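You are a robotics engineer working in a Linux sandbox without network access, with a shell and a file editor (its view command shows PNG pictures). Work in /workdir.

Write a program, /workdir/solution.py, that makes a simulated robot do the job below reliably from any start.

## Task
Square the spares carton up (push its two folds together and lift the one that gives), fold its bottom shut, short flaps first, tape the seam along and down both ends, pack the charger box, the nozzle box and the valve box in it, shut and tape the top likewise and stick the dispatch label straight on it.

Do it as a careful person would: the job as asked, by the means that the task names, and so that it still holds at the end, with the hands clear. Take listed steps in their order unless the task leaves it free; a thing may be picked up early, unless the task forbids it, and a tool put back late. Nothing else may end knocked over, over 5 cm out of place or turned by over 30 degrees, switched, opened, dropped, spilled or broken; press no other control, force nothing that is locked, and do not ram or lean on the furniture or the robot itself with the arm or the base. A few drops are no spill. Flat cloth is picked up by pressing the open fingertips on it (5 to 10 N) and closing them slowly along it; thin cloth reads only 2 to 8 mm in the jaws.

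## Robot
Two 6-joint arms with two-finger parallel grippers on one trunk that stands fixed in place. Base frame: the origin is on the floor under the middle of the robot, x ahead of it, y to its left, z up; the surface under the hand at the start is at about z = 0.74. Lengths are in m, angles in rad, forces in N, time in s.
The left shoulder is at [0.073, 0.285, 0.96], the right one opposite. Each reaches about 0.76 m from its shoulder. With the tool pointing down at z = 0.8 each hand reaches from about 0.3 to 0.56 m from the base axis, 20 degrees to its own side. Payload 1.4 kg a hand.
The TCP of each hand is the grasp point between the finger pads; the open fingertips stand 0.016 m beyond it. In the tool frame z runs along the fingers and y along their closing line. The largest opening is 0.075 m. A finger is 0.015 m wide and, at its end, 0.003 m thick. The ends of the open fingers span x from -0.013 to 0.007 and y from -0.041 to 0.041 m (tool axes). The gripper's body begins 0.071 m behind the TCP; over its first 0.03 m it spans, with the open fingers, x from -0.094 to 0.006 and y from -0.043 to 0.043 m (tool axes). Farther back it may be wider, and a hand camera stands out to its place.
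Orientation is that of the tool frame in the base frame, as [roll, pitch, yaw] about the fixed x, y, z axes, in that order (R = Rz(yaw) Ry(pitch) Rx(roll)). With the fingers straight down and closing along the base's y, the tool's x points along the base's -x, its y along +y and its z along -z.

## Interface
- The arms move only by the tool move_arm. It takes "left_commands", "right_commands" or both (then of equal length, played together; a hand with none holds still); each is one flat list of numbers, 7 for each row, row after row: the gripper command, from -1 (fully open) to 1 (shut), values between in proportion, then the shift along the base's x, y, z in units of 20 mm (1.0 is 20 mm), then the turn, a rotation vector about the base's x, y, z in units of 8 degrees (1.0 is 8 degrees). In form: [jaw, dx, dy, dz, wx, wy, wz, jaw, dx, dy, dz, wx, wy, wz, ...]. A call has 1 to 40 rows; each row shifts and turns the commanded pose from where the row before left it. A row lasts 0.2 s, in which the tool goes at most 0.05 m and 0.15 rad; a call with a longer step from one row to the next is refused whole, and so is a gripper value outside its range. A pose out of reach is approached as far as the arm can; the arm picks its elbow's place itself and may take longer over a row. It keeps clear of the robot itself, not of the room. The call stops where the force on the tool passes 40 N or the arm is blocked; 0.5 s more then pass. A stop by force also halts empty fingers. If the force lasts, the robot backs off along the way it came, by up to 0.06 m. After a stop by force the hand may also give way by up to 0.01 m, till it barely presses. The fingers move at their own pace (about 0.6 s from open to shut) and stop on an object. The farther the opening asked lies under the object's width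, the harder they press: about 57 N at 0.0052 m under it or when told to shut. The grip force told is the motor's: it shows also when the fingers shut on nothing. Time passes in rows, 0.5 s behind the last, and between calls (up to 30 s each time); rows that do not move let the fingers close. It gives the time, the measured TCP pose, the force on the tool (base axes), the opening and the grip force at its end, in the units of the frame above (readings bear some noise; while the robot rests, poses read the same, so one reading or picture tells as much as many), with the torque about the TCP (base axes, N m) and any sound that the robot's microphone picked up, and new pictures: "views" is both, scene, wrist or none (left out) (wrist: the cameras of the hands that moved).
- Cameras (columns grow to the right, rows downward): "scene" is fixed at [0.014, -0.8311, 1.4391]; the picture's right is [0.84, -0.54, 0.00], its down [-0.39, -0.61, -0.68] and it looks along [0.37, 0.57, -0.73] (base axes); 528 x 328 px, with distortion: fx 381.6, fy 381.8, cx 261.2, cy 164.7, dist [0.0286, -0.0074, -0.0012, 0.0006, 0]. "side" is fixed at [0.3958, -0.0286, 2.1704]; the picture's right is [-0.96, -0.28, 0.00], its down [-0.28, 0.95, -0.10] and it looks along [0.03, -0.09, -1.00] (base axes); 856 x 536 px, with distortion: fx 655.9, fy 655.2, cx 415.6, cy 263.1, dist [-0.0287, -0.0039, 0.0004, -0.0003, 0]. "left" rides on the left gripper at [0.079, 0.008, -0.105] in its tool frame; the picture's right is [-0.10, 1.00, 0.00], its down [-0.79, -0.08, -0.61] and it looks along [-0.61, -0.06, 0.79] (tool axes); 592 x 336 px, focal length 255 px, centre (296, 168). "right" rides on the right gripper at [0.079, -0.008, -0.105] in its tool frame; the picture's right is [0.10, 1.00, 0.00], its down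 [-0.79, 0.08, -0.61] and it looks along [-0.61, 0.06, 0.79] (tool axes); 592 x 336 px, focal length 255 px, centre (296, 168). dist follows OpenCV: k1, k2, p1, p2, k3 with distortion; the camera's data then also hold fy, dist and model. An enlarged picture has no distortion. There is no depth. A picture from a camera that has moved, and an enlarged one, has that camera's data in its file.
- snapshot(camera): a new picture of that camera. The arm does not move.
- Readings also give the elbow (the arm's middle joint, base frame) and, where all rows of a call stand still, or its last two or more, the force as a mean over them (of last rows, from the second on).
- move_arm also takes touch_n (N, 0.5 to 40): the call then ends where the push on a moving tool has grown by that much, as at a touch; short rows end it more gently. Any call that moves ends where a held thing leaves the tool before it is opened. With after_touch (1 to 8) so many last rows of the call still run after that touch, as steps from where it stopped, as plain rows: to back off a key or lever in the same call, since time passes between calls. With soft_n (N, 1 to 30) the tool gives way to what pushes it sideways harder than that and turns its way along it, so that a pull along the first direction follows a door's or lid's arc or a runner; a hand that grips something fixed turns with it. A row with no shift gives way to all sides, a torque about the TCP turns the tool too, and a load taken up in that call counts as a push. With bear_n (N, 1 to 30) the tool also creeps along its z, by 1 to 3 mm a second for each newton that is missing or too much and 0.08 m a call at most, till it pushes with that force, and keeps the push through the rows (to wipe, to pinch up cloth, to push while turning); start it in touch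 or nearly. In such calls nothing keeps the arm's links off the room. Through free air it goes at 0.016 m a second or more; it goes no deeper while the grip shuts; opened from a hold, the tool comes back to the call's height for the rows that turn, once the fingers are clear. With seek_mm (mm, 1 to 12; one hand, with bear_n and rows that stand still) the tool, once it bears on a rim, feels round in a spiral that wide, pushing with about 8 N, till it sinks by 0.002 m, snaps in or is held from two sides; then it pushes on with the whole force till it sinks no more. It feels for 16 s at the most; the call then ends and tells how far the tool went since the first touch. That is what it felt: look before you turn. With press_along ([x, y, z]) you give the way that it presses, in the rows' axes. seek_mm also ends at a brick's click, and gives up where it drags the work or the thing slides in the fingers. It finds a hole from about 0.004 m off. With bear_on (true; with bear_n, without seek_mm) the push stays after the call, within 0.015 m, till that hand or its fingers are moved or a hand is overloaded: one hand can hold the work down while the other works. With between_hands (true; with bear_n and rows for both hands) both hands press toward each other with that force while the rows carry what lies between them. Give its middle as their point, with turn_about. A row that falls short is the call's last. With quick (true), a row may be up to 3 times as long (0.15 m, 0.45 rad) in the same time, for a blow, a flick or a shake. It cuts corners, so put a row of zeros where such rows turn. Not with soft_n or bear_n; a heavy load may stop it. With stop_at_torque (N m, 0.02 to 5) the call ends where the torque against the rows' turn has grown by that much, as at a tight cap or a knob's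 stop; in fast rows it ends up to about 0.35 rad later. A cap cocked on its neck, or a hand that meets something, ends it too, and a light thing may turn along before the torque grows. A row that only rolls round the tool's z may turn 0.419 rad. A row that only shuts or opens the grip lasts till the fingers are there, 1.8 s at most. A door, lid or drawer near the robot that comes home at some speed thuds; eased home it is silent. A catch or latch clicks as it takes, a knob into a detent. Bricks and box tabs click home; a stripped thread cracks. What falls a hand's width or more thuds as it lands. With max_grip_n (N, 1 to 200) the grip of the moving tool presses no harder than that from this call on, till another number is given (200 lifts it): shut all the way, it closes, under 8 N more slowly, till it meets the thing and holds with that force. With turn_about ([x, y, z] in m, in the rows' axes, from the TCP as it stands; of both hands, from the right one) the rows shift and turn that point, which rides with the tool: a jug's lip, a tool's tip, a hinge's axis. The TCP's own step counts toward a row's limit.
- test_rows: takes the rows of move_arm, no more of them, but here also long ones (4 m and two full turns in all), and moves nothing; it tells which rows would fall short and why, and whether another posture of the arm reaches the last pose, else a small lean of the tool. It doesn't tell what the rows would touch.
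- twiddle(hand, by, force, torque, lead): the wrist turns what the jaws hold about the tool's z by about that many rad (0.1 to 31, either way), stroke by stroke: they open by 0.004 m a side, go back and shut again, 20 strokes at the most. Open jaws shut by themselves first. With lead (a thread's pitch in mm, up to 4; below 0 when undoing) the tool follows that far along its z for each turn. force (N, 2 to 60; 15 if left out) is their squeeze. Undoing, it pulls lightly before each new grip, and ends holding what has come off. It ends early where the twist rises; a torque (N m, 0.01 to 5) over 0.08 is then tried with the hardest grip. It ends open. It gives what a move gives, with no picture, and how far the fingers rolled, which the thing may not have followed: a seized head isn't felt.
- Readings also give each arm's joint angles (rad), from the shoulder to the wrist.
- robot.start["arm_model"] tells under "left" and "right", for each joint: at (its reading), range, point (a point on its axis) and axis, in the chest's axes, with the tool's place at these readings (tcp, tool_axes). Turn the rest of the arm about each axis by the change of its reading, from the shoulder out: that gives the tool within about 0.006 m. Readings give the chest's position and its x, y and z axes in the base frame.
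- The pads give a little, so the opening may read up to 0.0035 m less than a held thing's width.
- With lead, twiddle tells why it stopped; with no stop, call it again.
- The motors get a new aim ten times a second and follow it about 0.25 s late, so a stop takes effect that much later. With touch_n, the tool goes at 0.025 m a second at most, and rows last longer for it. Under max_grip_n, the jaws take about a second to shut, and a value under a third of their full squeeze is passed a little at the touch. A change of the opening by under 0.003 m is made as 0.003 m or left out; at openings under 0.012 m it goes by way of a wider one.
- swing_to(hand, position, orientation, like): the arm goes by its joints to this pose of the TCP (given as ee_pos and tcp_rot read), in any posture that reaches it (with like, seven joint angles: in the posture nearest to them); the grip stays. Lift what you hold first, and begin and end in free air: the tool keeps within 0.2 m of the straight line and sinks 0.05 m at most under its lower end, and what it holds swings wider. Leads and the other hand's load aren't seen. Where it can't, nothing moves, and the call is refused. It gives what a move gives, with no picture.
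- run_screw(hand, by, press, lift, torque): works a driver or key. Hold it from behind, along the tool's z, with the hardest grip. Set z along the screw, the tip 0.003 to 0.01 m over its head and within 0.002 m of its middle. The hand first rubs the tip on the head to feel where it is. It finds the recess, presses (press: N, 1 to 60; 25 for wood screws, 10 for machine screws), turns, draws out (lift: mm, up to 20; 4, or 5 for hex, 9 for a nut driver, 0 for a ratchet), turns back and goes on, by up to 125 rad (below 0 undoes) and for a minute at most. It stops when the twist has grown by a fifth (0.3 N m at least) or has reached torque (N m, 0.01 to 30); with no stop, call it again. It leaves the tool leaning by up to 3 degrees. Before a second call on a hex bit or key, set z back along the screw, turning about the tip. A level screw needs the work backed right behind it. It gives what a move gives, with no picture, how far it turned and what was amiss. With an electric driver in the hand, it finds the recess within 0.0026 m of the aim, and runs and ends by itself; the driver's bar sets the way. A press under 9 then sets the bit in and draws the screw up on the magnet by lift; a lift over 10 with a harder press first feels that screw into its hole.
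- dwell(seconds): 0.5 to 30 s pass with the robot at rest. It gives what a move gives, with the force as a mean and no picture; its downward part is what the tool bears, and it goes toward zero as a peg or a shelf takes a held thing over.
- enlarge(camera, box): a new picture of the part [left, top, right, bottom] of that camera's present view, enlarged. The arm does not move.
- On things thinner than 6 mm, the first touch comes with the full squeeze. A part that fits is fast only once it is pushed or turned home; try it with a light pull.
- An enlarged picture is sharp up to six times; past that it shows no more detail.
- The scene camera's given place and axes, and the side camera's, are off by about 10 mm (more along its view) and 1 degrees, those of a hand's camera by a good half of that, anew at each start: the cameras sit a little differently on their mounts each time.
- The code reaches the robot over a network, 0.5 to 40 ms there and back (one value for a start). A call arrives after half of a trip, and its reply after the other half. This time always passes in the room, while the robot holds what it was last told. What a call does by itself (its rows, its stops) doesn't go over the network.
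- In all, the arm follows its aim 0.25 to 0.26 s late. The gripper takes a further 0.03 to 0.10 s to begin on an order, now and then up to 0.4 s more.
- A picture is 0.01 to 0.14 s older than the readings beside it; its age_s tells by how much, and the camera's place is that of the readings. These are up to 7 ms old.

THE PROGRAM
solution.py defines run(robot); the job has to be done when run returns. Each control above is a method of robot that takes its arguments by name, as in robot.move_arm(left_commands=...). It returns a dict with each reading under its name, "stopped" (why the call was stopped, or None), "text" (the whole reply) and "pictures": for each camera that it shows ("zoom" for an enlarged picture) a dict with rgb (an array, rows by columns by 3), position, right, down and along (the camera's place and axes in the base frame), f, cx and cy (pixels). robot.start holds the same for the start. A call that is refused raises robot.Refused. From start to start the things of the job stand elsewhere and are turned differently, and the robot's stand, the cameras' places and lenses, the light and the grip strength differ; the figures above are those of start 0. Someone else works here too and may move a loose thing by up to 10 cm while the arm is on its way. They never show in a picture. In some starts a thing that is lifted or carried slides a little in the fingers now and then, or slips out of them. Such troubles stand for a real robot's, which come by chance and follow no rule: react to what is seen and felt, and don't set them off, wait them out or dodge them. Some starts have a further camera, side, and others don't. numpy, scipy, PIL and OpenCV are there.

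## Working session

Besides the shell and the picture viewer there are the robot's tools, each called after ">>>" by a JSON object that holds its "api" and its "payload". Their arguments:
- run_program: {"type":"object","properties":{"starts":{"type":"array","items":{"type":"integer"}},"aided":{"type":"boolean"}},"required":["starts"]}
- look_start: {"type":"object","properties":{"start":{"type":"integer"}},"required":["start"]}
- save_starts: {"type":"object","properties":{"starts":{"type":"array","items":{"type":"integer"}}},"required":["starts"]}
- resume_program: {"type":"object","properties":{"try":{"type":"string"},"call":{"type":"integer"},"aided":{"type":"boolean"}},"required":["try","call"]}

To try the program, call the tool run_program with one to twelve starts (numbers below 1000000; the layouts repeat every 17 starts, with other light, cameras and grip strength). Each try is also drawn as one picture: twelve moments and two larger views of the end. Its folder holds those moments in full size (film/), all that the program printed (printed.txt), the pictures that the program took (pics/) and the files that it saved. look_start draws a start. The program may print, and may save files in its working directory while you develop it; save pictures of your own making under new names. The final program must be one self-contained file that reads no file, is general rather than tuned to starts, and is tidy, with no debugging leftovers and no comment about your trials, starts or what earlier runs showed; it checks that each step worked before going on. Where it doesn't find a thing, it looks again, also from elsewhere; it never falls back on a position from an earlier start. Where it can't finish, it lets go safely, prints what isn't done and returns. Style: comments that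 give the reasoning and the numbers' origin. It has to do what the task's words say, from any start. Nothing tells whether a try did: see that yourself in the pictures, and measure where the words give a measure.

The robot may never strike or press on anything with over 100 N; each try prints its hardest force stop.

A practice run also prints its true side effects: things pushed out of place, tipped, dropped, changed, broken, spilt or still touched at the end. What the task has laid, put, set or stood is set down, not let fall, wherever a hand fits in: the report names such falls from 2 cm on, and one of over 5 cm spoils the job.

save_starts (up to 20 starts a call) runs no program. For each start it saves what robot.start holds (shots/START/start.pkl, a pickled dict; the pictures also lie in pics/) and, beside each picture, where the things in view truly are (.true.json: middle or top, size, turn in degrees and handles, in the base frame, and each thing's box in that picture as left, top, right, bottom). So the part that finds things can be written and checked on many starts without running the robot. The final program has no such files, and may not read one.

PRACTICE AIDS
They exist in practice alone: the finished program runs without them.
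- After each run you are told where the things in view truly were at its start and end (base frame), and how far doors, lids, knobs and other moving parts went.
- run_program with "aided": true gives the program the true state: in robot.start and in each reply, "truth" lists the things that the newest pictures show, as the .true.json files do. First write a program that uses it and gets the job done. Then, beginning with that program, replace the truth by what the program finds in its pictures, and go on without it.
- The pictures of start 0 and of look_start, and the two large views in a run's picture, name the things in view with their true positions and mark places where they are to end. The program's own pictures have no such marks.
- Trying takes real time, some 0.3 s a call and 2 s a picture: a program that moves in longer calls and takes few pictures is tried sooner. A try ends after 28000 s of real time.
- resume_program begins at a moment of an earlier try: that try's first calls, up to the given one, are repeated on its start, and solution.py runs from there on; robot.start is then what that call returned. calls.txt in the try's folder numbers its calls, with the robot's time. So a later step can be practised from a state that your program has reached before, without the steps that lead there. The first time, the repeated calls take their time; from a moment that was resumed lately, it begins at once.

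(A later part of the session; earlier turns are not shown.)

```bash
cd /workdir && cat src/g_flaps.py src/i_pack.py
```

```text
# ---------------------------------------------------------------------------------------------
# Folding the flaps
# ---------------------------------------------------------------------------------------------

SHORTS, LONGS = FLAPS[:2], FLAPS[2:]
LONG_ANGLES = [-18, 0, 8, 17, 28, 40, 52, 64, 77, 90, 70, 35]


def on_flap(carton, name, R, reach, along=0.0, force=0.0, jaw=0.0):
    """Fingertips on a flap's outer face, reach from its hinge and along (u or w) from its middle, pushing it shut."""
    hinge, out, normal = carton.flap(name)
    return tip_at(hinge + out * reach + carton.wall(name)[1] * along - normal * 0.008, R, jaw, normal * force)


def hand_options(toward, tilt, roll=0, span=(15, 8, 20)):
    """Tool axes round a favourite bearing, tilt and roll, up to two spans from it, each with a cost for how far off it is."""
    steps = np.stack(np.meshgrid(*[np.arange(-2, 3)] * 3), -1).reshape(-1, 3)
    return [(0.03 * step @ step, pointing(*(step * span + (toward, tilt, roll)))) for step in steps]


class Folder(Squarer):
    """Folds the upper flaps."""

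    def press(self, **ways):
        """Take hands through waypoints that push. Creases differ in stiffness, and a fingertip that ran ahead of its flap
        would slide toward the hinge; so each push is corrected by how far the finger stays behind, before it goes on.
        A hand that pinches the carton holds against the pushes."""
        extra, shift = dict.fromkeys(ways, 0.0), dict.fromkeys(ways, np.zeros(3))
        for stage in zip(*ways.values()):
            for _ in range(3):
                goals = {hand: Way(way.p + shift[hand], way.R, way.jaw, self.arms[hand].bearable(unit(way.push) * max(norm(way.push) + extra[hand], 0.5)))
                         for hand, way in zip(ways, stage)}
                against = -sum(way.push for way in goals.values()) * vec(1, 1, 0)
                self.rig.move(speed=0.06, **goals, **{hand: arm.here(push=against) for hand, arm in self.arms.items() if arm.holds() and hand not in ways and not arm.weight})
                misses, lags = {hand: self.arms[hand].miss() + shift[hand] for hand in ways}, []
                for hand, miss in misses.items():
                    arm, along = self.arms[hand], unit(goals[hand].push)
                    lags.append(-miss @ along)
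                    extra[hand] = np.clip(extra[hand] + 0.7 * lags[-1] / (along @ arm.give(arm.q) @ along), -3, 5)
                    shift[hand] = np.clip(shift[hand] - 0.5 * (miss + along * lags[-1]), -0.012, 0.012)
                if max(map(norm, misses.values())) < 0.009:
                    break
            self.note(" .")
            if max(lags) > 0.025:
                raise Trouble("a flap is stuck")

    @staticmethod
    def pinch(carton, along, slant, facing):
        """Open fingers round the near flap's edge, slanted along it."""
        hinge, out, _ = carton.flap("near", 0)
        return Way(hinge + out * (FLAP - 0.016) + carton.u * along, frame(carton.u * sin(slant) - out * cos(slant), carton.u * facing), 0.045)

    def unpinch(self, hand):
        if self.arms[hand].holds():
            self.rig.move(**{hand: self.arms[hand].here()})
            self.rig.grip(hand, 0.045)
            self.rig.move(**{hand: self.arms[hand].here().back(0.04).shifted(Z * 0.03)})

    def come_to(self, angles, pinch=False, **jobs):
        """Bring hands before their flaps, and give their waypoints for pushing the flaps through these angles and letting them back.
        A hand's job is its flap, contact(carton, axes, angle, pushing) that gives a waypoint, and the tool axes to choose from.
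        An empty carton slides at under 1 N, so for a single push the other hand may first pinch the near flap."""
        peak, other = np.argmax(angles), self.other(next(iter(jobs)))

        def stages():
            # The tube turns square about its near wall while the first short flap goes in.
            first, wall = self.carton, self.carton.wall("near")[0]
            cartons = [first.but(shear=first.shear + (90 - first.shear) * ramp(i, 1.5, 2),
                                 **{name: a + first.values[name] * (1 - max(a, 0) / angles[peak]) * (i < peak) for name, _, _ in jobs.values()}) for i, a in enumerate(angles)]
            return [c.but(**dict(zip("xy", c.centre + wall - c.wall("near")[0]))) for c in cartons]

        def path(hand, turns):
            return [jobs[hand][1](carton, R, a, 0 < i <= peak) for i, (carton, R, a) in enumerate(zip(cartons, turns, angles))]

        cartons, turns, goals = stages(), {}, {}
        beside = [other.here(0, other.push)] * 8 + [None] * len(angles) if other.push.any() else None
        for hand, (_, _, options) in jobs.items():
            turns[hand], ease = self.plan_turns(hand, lambda turns: path(hand, turns), options, cartons, beside)
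            beside = path(hand, turns[hand])
            self.note("plan", hand, *dict.fromkeys("%d/%d" % (wrap(bearing(R[:, 2]) - self.carton.yaw), np.degrees(np.arccos(-R[2, 2]))) for R in turns[hand]), ease, truth=False)
            if ease < -0.5:
                raise Trouble(f"the {hand} hand has no room at the carton")
        if not other.push.any():
            self.park(hand)
        if pinch:
            grip, ease = self.choose(lambda *grip: self.comfort(other.name, [self.pinch(self.carton, *grip)] * len(angles), "carton", touched=self.carton.blocks(), beside=beside),
                                     [(0, other.side * along, -other.side * slant, facing) for along in (0.06, 0.09) for slant in range(-20, 61, 10) for facing in (1, -1)])
            self.note("pinch", grip, ease, truth=False)
            self.travel(other.name, self.pinch(self.carton, *grip).back(0.05))
        for hand in jobs:
            self.travel(hand, path(hand, turns[hand])[0].back(0.02))
        self.glance("carton", *HANDS)
        cartons = stages()
        ways = {hand: path(hand, turns[hand]) for hand in jobs}
        self.rig.move(speed=0.06, **{hand: way[0] for hand, way in ways.items()}, **({other.name: self.pinch(self.carton, *grip)} if pinch else {}))
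        self.rig.trim(*jobs)
        if pinch and self.rig.grip(other.name, 0) < 0.0012:
            raise Trouble("the near flap was missed")
        self.things["carton"] = cartons[peak].values
        return [way[1:] for way in ways.values()]

    def let_back(self, rests, **ways):
        """Hands let their flaps spring back to about the angles in rests, and leave."""
        self.rig.move(speed=0.06, **{hand: ways[hand] + [ways[hand][-1].back(0.04)] if hand in ways else arm.here() for hand, arm in self.arms.items()})
        self.things["carton"] = dict(self.carton.values, **rests)
        for hand in HANDS:
            self.unpinch(hand)
        self.see_carton(hands=[])

    def push_short(self, hand, depth):
        """Press the short flap on this hand's side to that angle; gives the waypoints for letting it back.

        Pushed from both ends, the tube would shear flat. Held by its near wall and pushed by two open fingertips
        abreast, it turns square; and once the flap is half in, that keeps it square."""
        name, side, u, w = SHORTS[hand == "right"], self.arms[hand].side, self.carton.u, self.carton.w
        angles = [a for a in (-20, -3, 8, 18, 30, 43, 56, 70, 85, 100, 116, 132, 145) if a < depth - 6] + [depth]
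        back = [a for a in (125, 100, 70) if a < depth]

        def contact(carton, R, angle, pushing):
            abreast = np.cross(carton.flap(name, min(angle, 43))[2], R[:, 2])
            R = frame(R[:, 2], np.cross(abreast * (abreast @ R[:, 1]), R[:, 2]))
            return on_flap(carton, name, R, 0.062, -0.012 * (angle < 80) - 0.03 * (angle > 60 and depth < 100), np.interp(angle, (0, 15, 150), (1, 3, 6)) * pushing, OPEN * (angle < 80 and (pushing or angle < 0)))

        options = [(abs(ahead) / 60 + abs(lean - 30) / 200, turn(u, ahead) @ turn(w, side * lean) @ frame(-Z, facing * u))
                   for ahead in range(-6, 31, 6) for lean in range(0, 49, 8) for facing in (1, -1)]
        (ways,) = self.come_to(angles + back, pinch=True, **{hand: (name, contact, options)})
        self.press(**{hand: ways[:-len(back)]})
        return ways[-len(back):]

    def crease(self, hand):
        """Press a short flap far into the carton, so that it stays down: a crease keeps 0.65 of a bend beyond 15 degrees."""
        name = SHORTS[hand == "right"]
        back = self.push_short(hand, 156 + 2 * (self.carton.values[name] > 60))
        self.rig.call("dwell", seconds=3)
        self.let_back({name: 88}, **{hand: back})

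    def long_job(self, hand):
        """The left hand works along the far flap, the right hand from in front of the near one."""
        name, yaw = LONGS[hand == "left"], self.carton.yaw

        def contact(carton, R, angle, pushing):
            return on_flap(carton, name, R, np.interp(carton.values[name], (40, 80), (0.074, 0.066)), self.arms[hand].side * 0.015,
                           np.interp(angle, (0, 15, 77, 90), (1, 3, 4, 7)) * pushing)

        return name, contact, hand_options(yaw + 8, 50, 0, (8, 7, 10)) if hand == "left" else hand_options(yaw + 125, 42)

    def fold_longs(self):
        """Fold both long flaps right down, at once so that the pushes cancel. Let go, they come half way back and keep the short flaps in."""
        left, right = self.come_to(LONG_ANGLES, **{hand: self.long_job(hand) for hand in HANDS})
        self.press(left=left[:-2], right=right[:-2])
        self.rig.call("dwell", seconds=5)       # a crease that is held takes a little more set
        self.let_back(dict.fromkeys(LONGS, 50), left=left[-2:], right=right[-2:])

    def latch(self):
        """With boxes under it, the right short flap cannot be creased. It is held down till the far flap has come over it."""
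        self.push_short("right", 92)
        self.unpinch("left")
        (ways,) = self.come_to(LONG_ANGLES, left=self.long_job("left"))
        self.press(left=ways[:7])
        self.things["carton"] = dict(self.carton.values, far=LONG_ANGLES[7])
        self.park("right")
        self.note("right off")
        self.press(left=ways[7:-2])
        self.let_back({"far": 50, "right end": 88}, left=ways[-2:])

    def shut(self):
        """Short flaps first, then the long ones, till those rest low enough for one hand to shut both."""
        # Long flaps jam on a short one that stands up by over 5 degrees.
        for hand in ("left", "left", "right") if self.packed else ("right", "left") * 2:
            if self.carton.values[SHORTS[hand == "right"]] < 86.5 and self.carton.values["far"] < 30:
                self.latch() if self.packed and hand == "right" else self.crease(hand)
        for _ in range(3):
            if min(self.carton.values[name] for name in LONGS) < 45:
                self.fold_longs()

    def hold_shut(self, beside):
        """The left hand's open fingertips come down astride the seam, shut both long flaps and keep them so.
        It leaves room for the right hand to come to the waypoint beside."""
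        def stages():
            first = min(self.carton.values[name] for name in LONGS)
            return [self.carton.but(**dict.fromkeys(LONGS, angle)) for angle in np.linspace(first, 90, 5)[[0, 0, 1, 2, 3, 4]]]

        def path(turns):
            ways = []
            for i, (carton, R) in enumerate(zip(stages(), turns)):
                hinge, out, _ = carton.flap("far")
                jaw = np.clip(WIDTH + 0.13 * out @ carton.w, 0.05, OPEN)
                height = hinge[2] + out[2] * (WIDTH - jaw) / 2 / -(out @ carton.w) + 0.007 + 0.03 * (i == 0)
                ways.append(tip_at(vec(*carton.centre[:2], height) - carton.u * 0.07, R, jaw, -Z * (0, 1, 4, 6, 8, 11)[i]))
            return ways

        options = [(tilt / 300, pointing(self.carton.yaw + off, tilt)) for off in (0, 8) for tilt in range(25, 66, 5)]
        turns, ease = self.plan_turns("left", path, options, stages(), [self.arms["right"].here(0)] * 5 + [beside])
        self.note("plan hold", *dict.fromkeys("%d/%d" % (wrap(bearing(R[:, 2]) - self.carton.yaw), np.degrees(np.arccos(-R[2, 2]))) for R in turns), ease, truth=False)
        self.travel("left", path(turns)[0])
        self.glance("carton", "left")
        self.rig.trim("left")
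        self.press(left=path(turns)[1:])
        self.things["carton"] = stages()[-1].values
        self.glance("carton", "left")
        if self.arms["left"].tip()[2] > self.carton.top[2] + 0.012:
            raise Trouble("the long flaps are not shut")


# ---------------------------------------------------------------------------------------------
# Turning the carton over, and packing it
# ---------------------------------------------------------------------------------------------

PIVOT = vec(0, -0.06, -0.02)    # where the upturned carton is taken between two fingertips: level with its centre of mass
FLOOR = TABLE + 2 * BOARD
BOX_GRIP = 12                   # N: ample for 0.3 kg, and no danger to a light box
# The boxes' places across the carton: two side by side, and the third on top of the first.
# All go into the right part, to leave room for creasing the left flap.
SLOTS = (-0.036, 0.038, -0.026)


def box_grasp(name, slant, facing):
    """Across the box's width, 6 mm under its top, the fingers slanted along its length."""
    return new_grasp(Z * (BOXES[name][0][2] / 2 - 0.006), turn(Y, -slant) @ frame(-Z, -facing * X))


def picking(values, grasp, twist, aside):
    """Waypoints down to a box on the table, from either end (twist). If the hand leans aside, the box tilts to fit the jaws."""
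    block = box_block(values)
    axes = block.axes @ turn(Z, twist)
    way = Way(holding(grasp, block.centre, axes).p, axes @ turn(X, aside) @ grasp["tool"], min(2 * block.half[1] + 0.024, OPEN))
    return [way.back(0.05).shifted(Z * 0.02), way.back(0.025), way]


class Packer(Taper):
    """Turns the carton onto its taped bottom and fills it."""

    @staticmethod
    def swinging(carton, goal, hand, R):
        """One hand's waypoints for laying the carton down at goal: to the end wall, the squeeze, the swing, and away."""
        side = 1 if hand == "right" else -1
        first, last = carton.centre + carton.axes @ PIVOT, goal.centre - goal.axes @ PIVOT
        clear = TABLE + norm(PIVOT + vec(0, -WIDTH / 2 - BOARD, carton.foot))       # at this height its foot leaves the table

        def way(pivot, held, gap, force=0.0, lift=0.0):
            outward = held.u * side
            return tip_at(pivot + outward * (LENGTH / 2 + BOARD + 0.003 + gap), turn(Z, held.yaw - carton.yaw) @ R, 0, Z * lift - outward * force)

        return [way(first + Z * 0.03, carton, 0.04), way(first, carton, 0.015), way(first, carton, 0, 1), way(first, carton, 0, 6),
                way(vec(*(first + 0.03 * carton.w)[:2], clear), carton, 0, 6, 0.7), way(vec(*last[:2], clear + 0.004), goal, 0, 6, 0.7),
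                way(last, goal, 0, 6), way(last, goal, 0), way(last + Z * 0.02, goal, 0.04)]

    def lay_down(self):
        """Lift the carton between two fingertips near its front, so that it swings onto its back wall, open toward the robot."""
        def ease(hand, R):
            ways = self.swinging(carton, goal, hand, R)
            sweep = Block(carton.centre + carton.axes @ PIVOT, carton.axes, (LENGTH + 2 * BOARD, 0.36, 0.16))
            return min(self.comfort(hand, ways[:4], "carton", touched=[sweep]), self.comfort(hand, ways[4:], "carton"))

        def room(goal):
            return min(1, self.room(np.vstack([goal.points(), goal.points() + goal.w * 0.03 + Z * 0.04]), "carton") / 0.02)

        carton, (x, y) = self.carton, self.spot()
        goals = [(abs(dx - 0.05) * 4 + abs(dy) * 4 + abs(yaw + 74) / 100, carton.but(x=x + dx, y=y + dy, yaw=yaw, lying=True, sealed=True, **dict.fromkeys(FLAPS, 0.0)))
                 for dx in (0.01, 0.03, 0.05, 0.07) for dy in (-0.03, 0, 0.03) for yaw in (-82, -74, -66)]
        (goal,), goal_ease = self.choose(lambda goal: min(room(goal), self.plan_rearing(goal)[0] + 0.3), goals)
        turns = {}
        for hand, toward in zip(HANDS, (0, 160)):
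            (turns[hand],), hand_ease = self.choose(lambda R: ease(hand, R), hand_options(carton.yaw + toward, 46, 0, (20, 8, 45)))
            self.note("swing", hand, wrap(bearing(turns[hand][:, 2]) - carton.yaw), np.degrees(np.arccos(-turns[hand][2, 2])), hand_ease, goal.centre, goal.yaw, goal_ease, truth=False)
        for hand in HANDS:
            self.travel(hand, self.swinging(carton, goal, hand, turns[hand])[0])
        self.glance("carton", *HANDS)
        ways = {hand: self.swinging(self.carton, goal, hand, turns[hand]) for hand in HANDS}
        self.maybe = [self.carton.values, goal.values]
        for first, last, wait in ((1, 2, 0), (2, 4, 0.4), (4, 6, 1.5), (6, 7, 0.4)):
            self.rig.move(speed=0.05, wait=wait, **{hand: way[first:last] for hand, way in ways.items()})
            self.note(" .", norm(self.arms["left"].tip() - self.arms["right"].tip()))
            if first == 1:
                self.rig.trim(*HANDS)
            elif abs(norm(self.arms["left"].tip() - self.arms["right"].tip()) - LENGTH - 0.012) > 0.02:
                raise Trouble("the carton is not between the fingertips")
        self.things["carton"] = goal.values
        self.rig.move(speed=0.05, **{hand: way[7:] for hand, way in ways.items()})
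        self.see_carton()

    def entering(self, name, grasp, along, slant, facing, tilt, twist):
        """Waypoints from above the flaps down to the box's place. The hand is wider than a box, so it tilts toward the middle;
        the box then lands on an edge."""
        carton, across, (origin, axes) = self.carton, SLOTS[len(self.packed)], held(grasp)
        support = FLOOR + (BOXES[self.packed[0]][0][2] if len(self.packed) == 2 else 0)
        upright = turn(carton.w, -slant) @ frame(-Z, -facing * carton.u)
        R = turn(Z, twist) @ turn(carton.u, tilt * np.sign(across)) @ upright
        length, _, height = np.abs(carton.axes.T @ R @ axes) @ BOXES[name][0] / 2
        middle = vec(*carton.centre[:2], support + height) + carton.u * min(along, LENGTH / 2 - 0.011 - length)
        way = Way(middle + carton.w * across - R @ origin, R, BOXES[name][0][1] + 0.009)
        above = Way(vec(*middle[:2] - 0.015 * carton.u[:2], carton.top[2] + FLAP + height + 0.03) - upright @ origin, upright, way.jaw)
        return [above] + [way.shifted(Z * h) for h in (0.13, 0.07, 0.02, 0)]

    def entries(self, name):
        """The ways of taking this box into the carton: (ease, hand, and the arguments of entering)."""
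        found, walls = [], self.carton.blocks()
        for hand, slants, facings in (("right", range(8, 41, 8), (1, -1)), ("left", (32, 40, 48, 56), (1,))):
            for slant in slants:
                for facing in facings:
                    grasp = box_grasp(name, slant, facing)
                    options = [(tilt / 60 + abs(twist) / 60 + (0.06 - along) * 3, along, slant, facing, tilt, twist)
                               for along in (0.015, 0.03, 0.045, 0.06) for tilt in (4, 10, 16) for twist in (-8, 0, 8)]
                    entry, ease = self.choose(lambda *o: self.comfort(hand, self.entering(name, grasp, *o), "carton", name, touched=walls), options)
                    found.append((ease, hand, entry))
        best = max(ease for ease, _, _ in found)
        return [entry for entry in found if entry[0] >= min(0.4, best)]

    def plan_box(self, values, entries):
        """The hand, the pick (grasp, twist, aside) and the entry that suit a box at this place best, and how well they do."""
        name, options = values["name"], {}
        for entry_ease, hand, entry in entries:
            for off, twist, aside in product((0, -8, 8, -16), (0, 180), (0, -12, 12)):
                key, cost = (hand, entry[1] + off, entry[2], twist, aside), (1 - entry_ease) / 3 + abs(off) / 40 + abs(aside) / 40
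                if cost < options.get(key, (9,))[0]:
                    options[key] = cost, hand, (box_grasp(name, *key[1:3]), twist, aside), entry
        return self.choose(lambda hand, pick, _: self.comfort(hand, picking(values, *pick), name), options.values())

    def plan_relay(self, name, entries):
        """The left hand's pick, a free place from which the box can be packed, and the twist to set it down with."""
        def putting(goal):
            return self.choose(lambda pick, twist: self.comfort("left", picking(goal, pick[0], twist, 0), name),
                               [(1 - merit, pick, twist) for merit, pick in picks for twist in (0, 180)])

        def score(goal):
            rim = box_block(goal).spheres(0.015)[:, :3]
            room = min(self.room(rim, name), rim[:, 0].min() - self.table_edge) / 0.028
            if room < 1 or putting(goal)[1] < 0.3:
                return min(room, 1) - 9
            return min(self.plan_box(goal, entries)[1] / 0.7, 1)

        picks = [(box_grasp(name, slant, 1), twist, aside) for slant, twist, aside in product(range(-24, 61, 12), (0, 180), range(-24, 25, 12))]
        picks = [(self.comfort("left", picking(self.things[name], *pick), name) - abs(pick[2]) / 60, pick) for pick in picks]
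        picks = sorted(picks, key=lambda pair: -pair[0])[:8]
        goals = [(np.hypot(x - 0.38, y - 0.02) + abs(yaw + 20) / 500, dict(name=name, x=x, y=y, yaw=yaw))
                 for x, y, yaw in product(np.arange(0.22, 0.6, 0.035), np.arange(-0.1, 0.25, 0.035), range(-100, 80, 30))]
        (goal,), ease = self.choose(score, goals)
        (pick, twist), _ = putting(goal)
        return pick, goal, twist, min(ease, self.comfort("left", picking(self.things[name], *pick), name))

    def take_box(self, hand, name, pick):
        arm, (_, width, _), grasp = self.arms[hand], BOXES[name][0], pick[0]
        self.park(self.other(hand).name)
        self.travel(hand, picking(self.things[name], *pick)[0])
        self.glance(name, hand)
        _, near, way = picking(self.things[name], *pick)
        self.rig.move(speed=0.06, **{hand: near})
        self.rig.trim(hand)
        self.rig.move(speed=0.05, **{hand: way})
        self.note("take", arm.miss())
        if abs(self.rig.grip(hand, 0, BOX_GRIP) - width) > 0.008:
            raise Trouble(f"the {name} was missed")
        arm.cargo, arm.weight, arm.weight_at = Block(*held(grasp), BOXES[name][0]).spheres(0.018), 1.5, held(grasp)[0]
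        self.taken = name, hand, self.things.pop(name), pick
        self.rig.move(speed=0.06, **{hand: arm.here().shifted(Z * 0.06)})

    def see_box(self, hand):
        name, _, _, (grasp, _, _) = self.taken
        return self.see_held(hand, grasp, lambda centre, axes: box_parts(name, centre, axes))

    def set_down(self, hand, ways):
        """Lower a box along these waypoints, let go of it once it bears, and leave by the same way."""
        arm, shut = self.arms[hand], [Way(way.p, way.R) for way in ways]
        try:
            self.rig.move(speed=0.07, **{hand: shut[:-1]})
            self.rig.trim(hand)
            self.rig.move(speed=0.04, **{hand: Way(shut[-1].p, shut[-1].R, None, -Z * (arm.weight + 0.5))}, wait=0.2)
            self.note("down", arm.miss())
            if arm.miss()[2] > 0.018:
                raise Trouble("something is in the box's way")
            arm.let_go()
            self.rig.move(**{hand: shut[-1]})
            self.rig.grip(hand, ways[-1].jaw)
        finally:
            self.rig.move(speed=0.08, **{hand: [way for way in shut[-2:0:-1] if way.p[2] > arm.here().p[2]] + shut[:1]})
        self.taken = None

    def put_box(self, hand, values, twist, aside=0):
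        """Set the held box down on the table."""
        way = picking(values, self.taken[3][0], twist, aside)[-1]
        self.travel(hand, way.shifted(Z * 0.06, 0))
        way = picking(values, self.see_box(hand), twist, aside)[-1]
        self.set_down(hand, [way.shifted(Z * h) for h in (0.06, 0.015, 0)])
        self.things[values["name"]] = values

    def pack_box(self, name):
        """Put a box into the carton; if no grasp serves at both ends, the left hand first moves it to a better place."""
        self.refresh(name)
        entries = self.entries(name)
        (hand, pick, entry), ease = self.plan_box(self.things[name], entries)
        self.note("box", name, hand, np.array(entry), pick[1:], ease, truth=False)
        if ease < 0.3:
            pick, goal, twist, ease = self.plan_relay(name, entries)
            self.note("relay", goal["x"], goal["y"], goal["yaw"], pick[1:], ease, truth=False)
            self.take_box("left", name, pick)
            self.put_box("left", goal, twist)
            self.refresh(name)
            (hand, pick, entry), ease = self.plan_box(self.things[name], entries)
            self.note("box", hand, np.array(entry), pick[1:], ease, truth=False)
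        self.take_box(hand, name, pick)
        self.travel(hand, self.entering(name, pick[0], *entry)[0], jaw=0)
        self.glance("carton", hand)
        self.set_down(hand, self.entering(name, self.see_box(hand), *entry))
        self.things[name] = dict(name=name, **{key: self.carton.values[key] for key in NEAR_SPREAD})
        if not self.check_in(name, hand):
            raise Trouble(f"the {name} does not show in the carton")

    def check_in(self, name, hand="right"):
        """Look down into the carton; a box counts as packed if a quarter of its top's area shows there in its paint."""
        carton, (size, paint) = self.carton, BOXES[name]
        grid = np.stack(np.meshgrid(np.arange(-0.112, 0.113, CELL), np.arange(-0.076, 0.077, CELL), [0]), -1).reshape(-1, 3)
        points = vec(*carton.centre[:2], FLOOR + 0.04) + grid @ carton.axes.T
        for count in (1, 3):
            for view in self.look(hand, points.mean(0) + 0.03 * carton.u, 0.32, count, (70, 85)):
                view.screens = carton.blocks()
                area = sample(view.paint(paint), view.project(points[view.sees(points)])).sum() * CELL ** 2
                self.note("inside", name, area / size[0] / size[1], truth=False)
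                if area > 0.25 * size[0] * size[1]:
                    del self.things[name]
                    self.packed.append(name)
                    return True
        return False
```

```bash
cd /workdir && cat dev/h.py dev/W dev/V dev/G dev/R dev/S
```

```text
"""dev harness: builds src/*.py into the module job, logs, pickles"""
import os
os.environ.setdefault('OPENBLAS_NUM_THREADS','1'); os.environ.setdefault('OMP_NUM_THREADS','1')
import sys,glob,pickle,time,types,json,traceback,hashlib
SRC=''.join(open(f).read() for f in sorted(glob.glob('/workdir/src/*.py')))
INRUN='/runs/' in os.getcwd()
path=os.path.abspath('job_src.txt') if INRUN else '/tmp/job_src.py'
open(path,'w').write(SRC)
job=types.ModuleType('job'); sys.modules['job']=job; exec(compile(SRC,path,'exec'),job.__dict__)
from job import *
cv2.setNumThreads(1)
np.set_printoptions(precision=3,suppress=True,linewidth=220,legacy='1.25')
Top=[c for c in job.__dict__.values() if isinstance(c,type) and issubclass(c,Bench)][-1]
def things(r): return {t['name'].replace('spares carton','c'):t for t in r.get('truth') or []}
VERBOSE=[0]; DEV=[]
class Dev:
    """wraps the robot: counts calls, keeps the truth, logs"""
    def __init__(s,robot,n=0):
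        s.robot=robot; s.start=robot.start; s.Refused=robot.Refused; s.n=n; s.T=things(robot.start); s.fresh=set(s.T); s.t=robot.start.get('time_s',0); s.f=open('log.txt','w') if INRUN else sys.stdout; s.last=robot.start; DEV.append(s)
    def log(s,*a): print(f'[{s.n} {s.t:.0f}s]',*a,file=s.f); s.f.flush()
    def __getattr__(s,name):
        def call(**k):
            r=getattr(s.robot,name)(**k); s.n+=1; s.t=r.get('time_s',s.t); s.last=r
            if name in('snapshot','enlarge'): t=things(r); s.T.update(t); s.fresh=set(t)
            x=[l[:90] for l in r['text'].split('\n') if l.lower().startswith(('heard','sound'))]+[l[:5]+l[l.find('(row'):][:110] for l in r['text'].split('\n') if 'out of reach' in l]
            if VERBOSE[0] and name=='move_arm': s.log([l for l in r['text'].split('\n') if not l.startswith(('left_','right_','time_s','chest'))])
            if x: s.log('  ',x)
            return r
        return call
def dump(b,name=None):
    r=b.rig.robot; b.rig.robot=None
    for v in b.first.values(): v.maps={}
    try: pickle.dump((b.__dict__,r.n,r.T),open(name or f'state_{r.n}.pkl','wb'))
    finally: b.rig.robot=r
def old(b):
    c=b.things['carton']; [b.__dict__.setdefault(k,v) for k,v in dict(stuck=0,rubbed=False,label=None,packed=[],taped=0,maybe=[],gun_home=None,gun_left=None,taken=None).items()]; b.taken=b.taken if b.taken and len(b.taken)==4 else None
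    if 'rests' in c: r=c.pop('rests'); c.update(lying=r=='lying',sealed=r=='base')
def restore(robot,name):
    D,n,T=pickle.load(open(name if name[0]=='/' else '/workdir/runs/'+name,'rb')); b=Top.__new__(Top); b.__dict__.update(D)
    [a.__dict__.setdefault('unsure',False) for a in b.arms.values()]
    old(b); d=Dev(robot,n); d.T=dict(T,**d.T); b.rig.robot=d; b.rig.read(robot.start); return b,d
def begin(robot):
    """a bench after its survey, from the cache if this start was surveyed before"""
    d=Dev(robot); b=Top(d); f='/workdir/dev/cache/'+hashlib.md5(np.round(robot.start['pictures']['scene']['position'],4).tobytes()).hexdigest()[:8]+'.pkl'
    if os.path.exists(f):
        b.things,e,b.table_edge,T=pickle.load(open(f,'rb')); b.unseen=[]; old(b); d.T=dict(T,**d.T)
        for k in e: b.errors[k][:]=e[k]
    else:
        b.survey(); pickle.dump((b.things,b.errors,b.table_edge,d.T),open(f,'wb')); d.log(compare(b,d.T),'edge %.3f'%b.table_edge)
    return b,d
JLOG=[]
_call=Rig.call
def call(r,control,**k):
    o=_call(r,control,**k)
    if control=='move_arm' and INRUN:
        for a in r.arms.values():
            if a.name+'_commands' in k: JLOG.append((r.robot.n,a.name,a.solve(*a.command)[0],a.q,a.aim,a.drift.copy(),a.bias.copy(),a.push,a.weight,sys._getframe(2).f_code.co_name))
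        if len(JLOG)%20<2: pickle.dump(JLOG,open('joints.pkl','wb'))
    return o
Rig.call=call
def cstr(T,fresh=None):
    g=lambda n:(T['c '+n]['now'] if 'c '+n in T and (fresh is None or 'c '+n in fresh) else None)
    f=lambda v:'-' if v is None else '%.0f'%v if abs(v)>9 or abs(v)<1 else '%.1f'%v
    t=T.get('c') if fresh is None or 'c' in fresh else None
    sh=[v for v in(g('left wall'),g('right wall')) if v is not None]
    o='sh '+f(sh[0] if sh else None)
    for e in('bottom','top'): o+=' %s '%e[0]+','.join(f(g(f'{k} {e} flap')) for k in('left','right','front','back'))
    if t: o+=' wall(%.3f,%.3f,%.3f) yaw %.0f tilt %.0f'%(*t['centre'],t['yaw'],t['tilt'])
    return o
def note(b,*a,truth=True):
    d=b.rig.robot; o=''
    if a[0]=='DONE' and INRUN: dump(b)
    if truth and INRUN and d.start.get('truth') is not None:
        d.snapshot(camera='side' if 'side' in b.first else 'scene'); o=cstr(d.T,d.fresh)
    d.log(*[round(x,3) if isinstance(x,float) else x for x in a],'|',o,'|',*['%s miss%s felt%s'%(h[0],np.round(r.miss()*1e3).astype(int),np.round(r.felt()).astype(int)) for h,r in b.arms.items() if r.push.any()])
Bench.note=note
def vstr(f): return ' '.join('%s %s'%(k,('%.3f' if k in'xy' else '%.0f')%v) for k,v in f.items() if isinstance(v,(int,float)) and v)+' (%.2f %d)'%(getattr(f,'support',0),getattr(f,'count',0))
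_refit=Bench.refit
def refit(b,name,views,*a,**k):
    old=b.things[name]; ok=_refit(b,name,views,*a,**k); f=b.things[name]; d=b.rig.robot; who=sys._getframe(1).f_code.co_name
    if who=='glance' and (name!=sys._getframe(1).f_locals['target']) and np.hypot(f['x']-old['x'],f['y']-old['y'])<.008: return ok
    d.log(who,name,vstr(f) if ok else 'NOT FOUND','|',cstr(d.T,d.fresh) if name=='carton' else compare(b,d.T,name))
    if INRUN:
        for v in views: v.maps={}
        pickle.dump((name,old,f,views,d.T),open(f'fit_{d.n}{name[0]}.pkl','wb'))
    return ok
Bench.refit=refit
def compare(b,T,only=None):
    o=[]
    for n,tn,dy,per in(('gun','red tape gun',0,360),('feeder','dispatch label',90,360),('leaflet','carton leaflet',90,360),('charger box',0,0,180),('nozzle box',0,0,180),('valve box',0,90,180)):
        t=T.get(tn or n); v=b.things.get(n)
        if only and n!=only: continue
        if t and v: o.append('%s %d,%d,%.0f(%.2f %d)'%(n[:3],(v['x']-t['centre'][0])*1e3,(v['y']-t['centre'][1])*1e3,wrap(v['yaw']-t['yaw']-dy,per),getattr(v,'support',0),getattr(v,'count',0)))
        elif not v: o.append(n[:3]+' MISSING')
    return ' '.join(o)
def steps(b,d,*names):
    """run steps, saving the state after each"""
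    try:
        for n in names:
            getattr(b,n)() if isinstance(n,str) else n(); dump(b); d.log('DONE',n if isinstance(n,str) else '')
    finally: d.log('cpu %.0f'%time.process_time())
def why(b,hand,ways,*without,touched=(),beside=None):
    a=b.arms[hand]; o=[]
    for i,w in enumerate(ways):
        q,sp=a.joints(w); m=np.minimum(q-RANGE[:,0],RANGE[:,1]-q)-vec(0,0,0,0,.25,0); S=a.spheres(q,ways[0].jaw)
        body=np.delete(S,15+np.flatnonzero(hand_spheres(0)[:,2]>TIP-.04),axis=0)
        g={n:min(k.gap(S).min() for k in obstacle(n,v)) for n,v in b.things.items() if n not in without}
        g.update(table=(body[:,2]-body[:,3]).min()-TABLE,self=sphere_gap(S[15:],S[:9]),body=min(k.gap(S[3:]).min() for k in BODY))
        if len(touched): g['touched']=min(k.gap(body).min() for k in touched)
        if beside: ot=b.arms[HANDS[hand=='left']]; bw=beside[min(i,len(beside)-1)]; g['arm']=sphere_gap(S,ot.spheres(ot.joints(bw)[0],beside[0].jaw))
        n=min(g,key=g.get); o.append('J%d %.2f%s %s %d'%(m.argmin()+1,m.min(),' reach %.3f'%sp if sp<.03 else '',n[:5],g[n]*1e3))
    return ' | '.join(o)

_init=Trouble.__init__
def tinit(s,*a):
    _init(s,*a)
    if DEV: DEV[-1].log('trouble:',str(a[0])[:150],[f'{f.name}:{f.lineno}' for f in traceback.extract_stack()[:-1] if 'job_src' in f.filename][-4:])
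Trouble.__init__=tinit

SPLIT=[0]
_move=Rig.move
def move(r,speed=.1,swivel=35,rate=20,wait=0,**ways):
    n=max(len(w) if isinstance(w,list) else 1 for w in ways.values())
    if not SPLIT[0] or n==1: return _move(r,speed,swivel,rate,wait,**ways)
    ways={k:w if isinstance(w,list) else [w] for k,w in ways.items()}
    for i in range(n):
        _move(r,speed,swivel,rate,wait*(i==n-1),**{k:w[min(i,len(w)-1)] for k,w in ways.items()}); SPLIT[0].note('  .',i)
Rig.move=move

def note_gun(b,f,views,hand):
    d=b.rig.robot; p,R,_=b.arms[hand].true(); o,a=held(f); n=min([n for n in ('red tape gun',*BOXES) if n in d.T],key=lambda n:norm(d.T[n]['centre']-p),default=None); t=d.T.get(n)
    d.log('held slid',np.round(f['slid']*1e3),'turned',np.round(np.degrees(f['turned'])),'(%.2f %d)'%(f.support,f.count),'| vs truth',np.round((p+R@o-t['centre'])*1e3) if t and n in d.fresh else '-')
    if INRUN:
        for v in views: v.maps={}
        pickle.dump((f,views,d.T),open(f'gun_{d.n}.pkl','wb'))
Bench.note_gun=note_gun
def peek(b,tag):
    d=b.rig.robot
    if INRUN:
        v=b.first['side' if 'side' in b.first else 'scene']; b.zooms(b.carton.top+Z*.02,.13); t=d.T.get('dispatch label') or {}
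        d.log(tag,t.get('centre'),t.get('yaw'),t.get('tilt'),t.get('foot_top_z'),cstr(d.T,d.fresh)[-42:],*[np.round(a.miss()*1e3) for a in b.arms.values()])
Bench.peek=peek
_post=Arm.posture; BENT=[0]
def posture(a,way):
    q=_post(a,way); t=np.degrees(norm(rotvec(a.true(q)[1]@way.R.T)))
    if t>BENT[0]+2.5 and DEV:
        BENT[0]=t; DEV[-1].log('bent',a.name,round(t),'J%d'%(np.argmin(np.minimum(q-RANGE[:,0],RANGE[:,1]-q)-vec(0,0,0,0,.1,0))+1),[f.name for f in traceback.extract_stack()[:-1] if 'job_src' in f.filename][-3:-1])
    if t<.5 and a.name==getattr(Arm,'last',None): BENT[0]=0
    if t>=.5: Arm.last=a.name
    return q
Arm.posture=posture
def whole(robot,state=None,limit=4):
    """the whole job, with logs; gives up after so many recoveries"""
    if state: b,d=restore(robot,state+'.pkl')
    else: d=Dev(robot); b=Top(d)
    count=[0]; ts=Job.take_stock; sv=Bench.survey
    def take_stock(s):
        count[0]+=1
        if count[0]>limit: raise KeyboardInterrupt
        ts(s); d.log('RECOVERED'); dump(s)
    def survey(s): sv(s); d.log(compare(s,d.T),'edge %.3f'%s.table_edge)
    Job.take_stock=take_stock; Bench.survey=survey
    try:
        b.work(b.next_step); left=b.finish(); d.log('END',left,compare(b,d.T,'gun'))
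    except KeyboardInterrupt: d.log('GAVE UP')
    except Exception: d.log('CRASH',traceback.format_exc()[-900:])
    d.log('cpu %.0f'%time.process_time())
#!/bin/bash
# W [STATE] [limit]: dev solution.py for the whole job
s=None; [ -n "$1" -a "$1" != - ] && s="'$1'"
printf "import sys; sys.path.insert(0,'/workdir/dev')\nfrom h import *\ndef run(robot): whole(robot,$s,${2:-4})\n" > /workdir/solution.py
#!/usr/bin/env python
"""V RUN: one line of steps for each start, and the troubles"""
import sys,glob,re
for d in sorted(glob.glob(f'/workdir/runs/{sys.argv[1]}*')):
    o=''
    try: L=open(d+'/log.txt').read().split('\n')
    except OSError: continue
    for i,l in enumerate(L):
        m=re.match(r'\[(\d+) (\d+)s\] (.*)',l)
        if not m:
            if l: o+='\n  '+l[:150]
            continue
        n,t,x=m.groups()
        if x.startswith('DONE'): o+=' %s@%s'%(re.sub(r'[\d|]| box','',x[5:]).strip().replace('pack_box ','')[:9],n)
        elif x.startswith('trouble'): o+='\n  !%s %s\n  '%(n,re.sub(r"['\[\]]|work:\d+', ",'',x[9:])[:170])
        elif x.startswith(('END','GAVE','CRASH','RECOV','cpu')): o+=' %s@%s%s'%(x[:150],n,' '+t+'s' if x[0]=='c' else '')
        elif 'thud' in x or 'crack' in x: o+=' (thud %s)'%n
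    print(d.split('/')[-1]+':'+o)
#!/usr/bin/env python
"""G RUN from to [width]: the log between two calls, compact"""
import sys,glob,re
d=glob.glob(f'/workdir/runs/{sys.argv[1]}*')[0]; a,b=int(sys.argv[2]),int(sys.argv[3]); W=int(sys.argv[4]) if len(sys.argv)>4 else 190
for l in open(d+'/log.txt'):
    m=re.match(r'\[(\d+) (\d+)s\] (.*)',l)
    if m and a<=int(m[1])<=b and "heard: rip'" not in l:
        x=m[3]
        for p,q in((r'wall\(([-0-9.]+),([-0-9.]+),([-0-9.]+)\)',r'\1,\2,\3'),('miss|felt',''),(' (left|right) end ',' '),(r'\[ +','['),(r'  +',' '),(r'\. ',' '),(r'\.\]',']'),(r' t -,-,-,-| b -,-,-,-',''),(r'(\| *)+$',''),(r'\| \|','|'),(' tilt 90','')): x=re.sub(p,q,x)
        print(m[1],x[:W])
#!/bin/bash
# R STATE 'python body' : writes a dev solution.py that restores STATE (or begins, with -)
if [ "$1" = - ]; then init='b,d=begin(robot)'; else init="b,d=restore(robot,'$1.pkl')"; fi
cat > /workdir/solution.py <<F
import sys; sys.path.insert(0,'/workdir/dev')
from h import *
def run(robot):
    try: $init
    except Trouble: return
    def body():
$(echo "$2" | sed 's/^/        /')
    try: body()
    except Trouble: d.log('FAILED'); dump(b)
    except Exception: d.log(traceback.format_exc()[-900:])
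F
#!/usr/bin/env python
"""S RUN n [width]: sheet of the last n pictures of a run (or of named ones) -> pics/a.png"""
import sys,glob
from PIL import Image
d=glob.glob(f'/workdir/runs/{sys.argv[1]}*')[0]; a=sys.argv[2:]
fs=sorted(glob.glob(d+'/pics/*.png'),key=lambda f:int(f.split('/')[-1].split('_')[0]))
fs=fs[-int(a[0][1:]):] if a[0][0]=='-' else [glob.glob(d+f'/pics/{int(k):03d}_*.png')[0] if k.isdigit() else d+'/'+k for k in a]
W=560; ims=[Image.open(f).convert('RGB') for f in fs]; ims=[i.resize((W,int(i.height*W/i.width))) for i in ims]
H=max(i.height for i in ims); C=min(len(ims),2 if len(ims)<5 else 3); S=Image.new('RGB',(W*C,H*-(-len(ims)//C)))
for k,i in enumerate(ims): S.paste(i,((k%C)*W,(k//C)*H))
S.save('/workdir/pics/a.png'); print([f.split('/')[-1] for f in fs])
```

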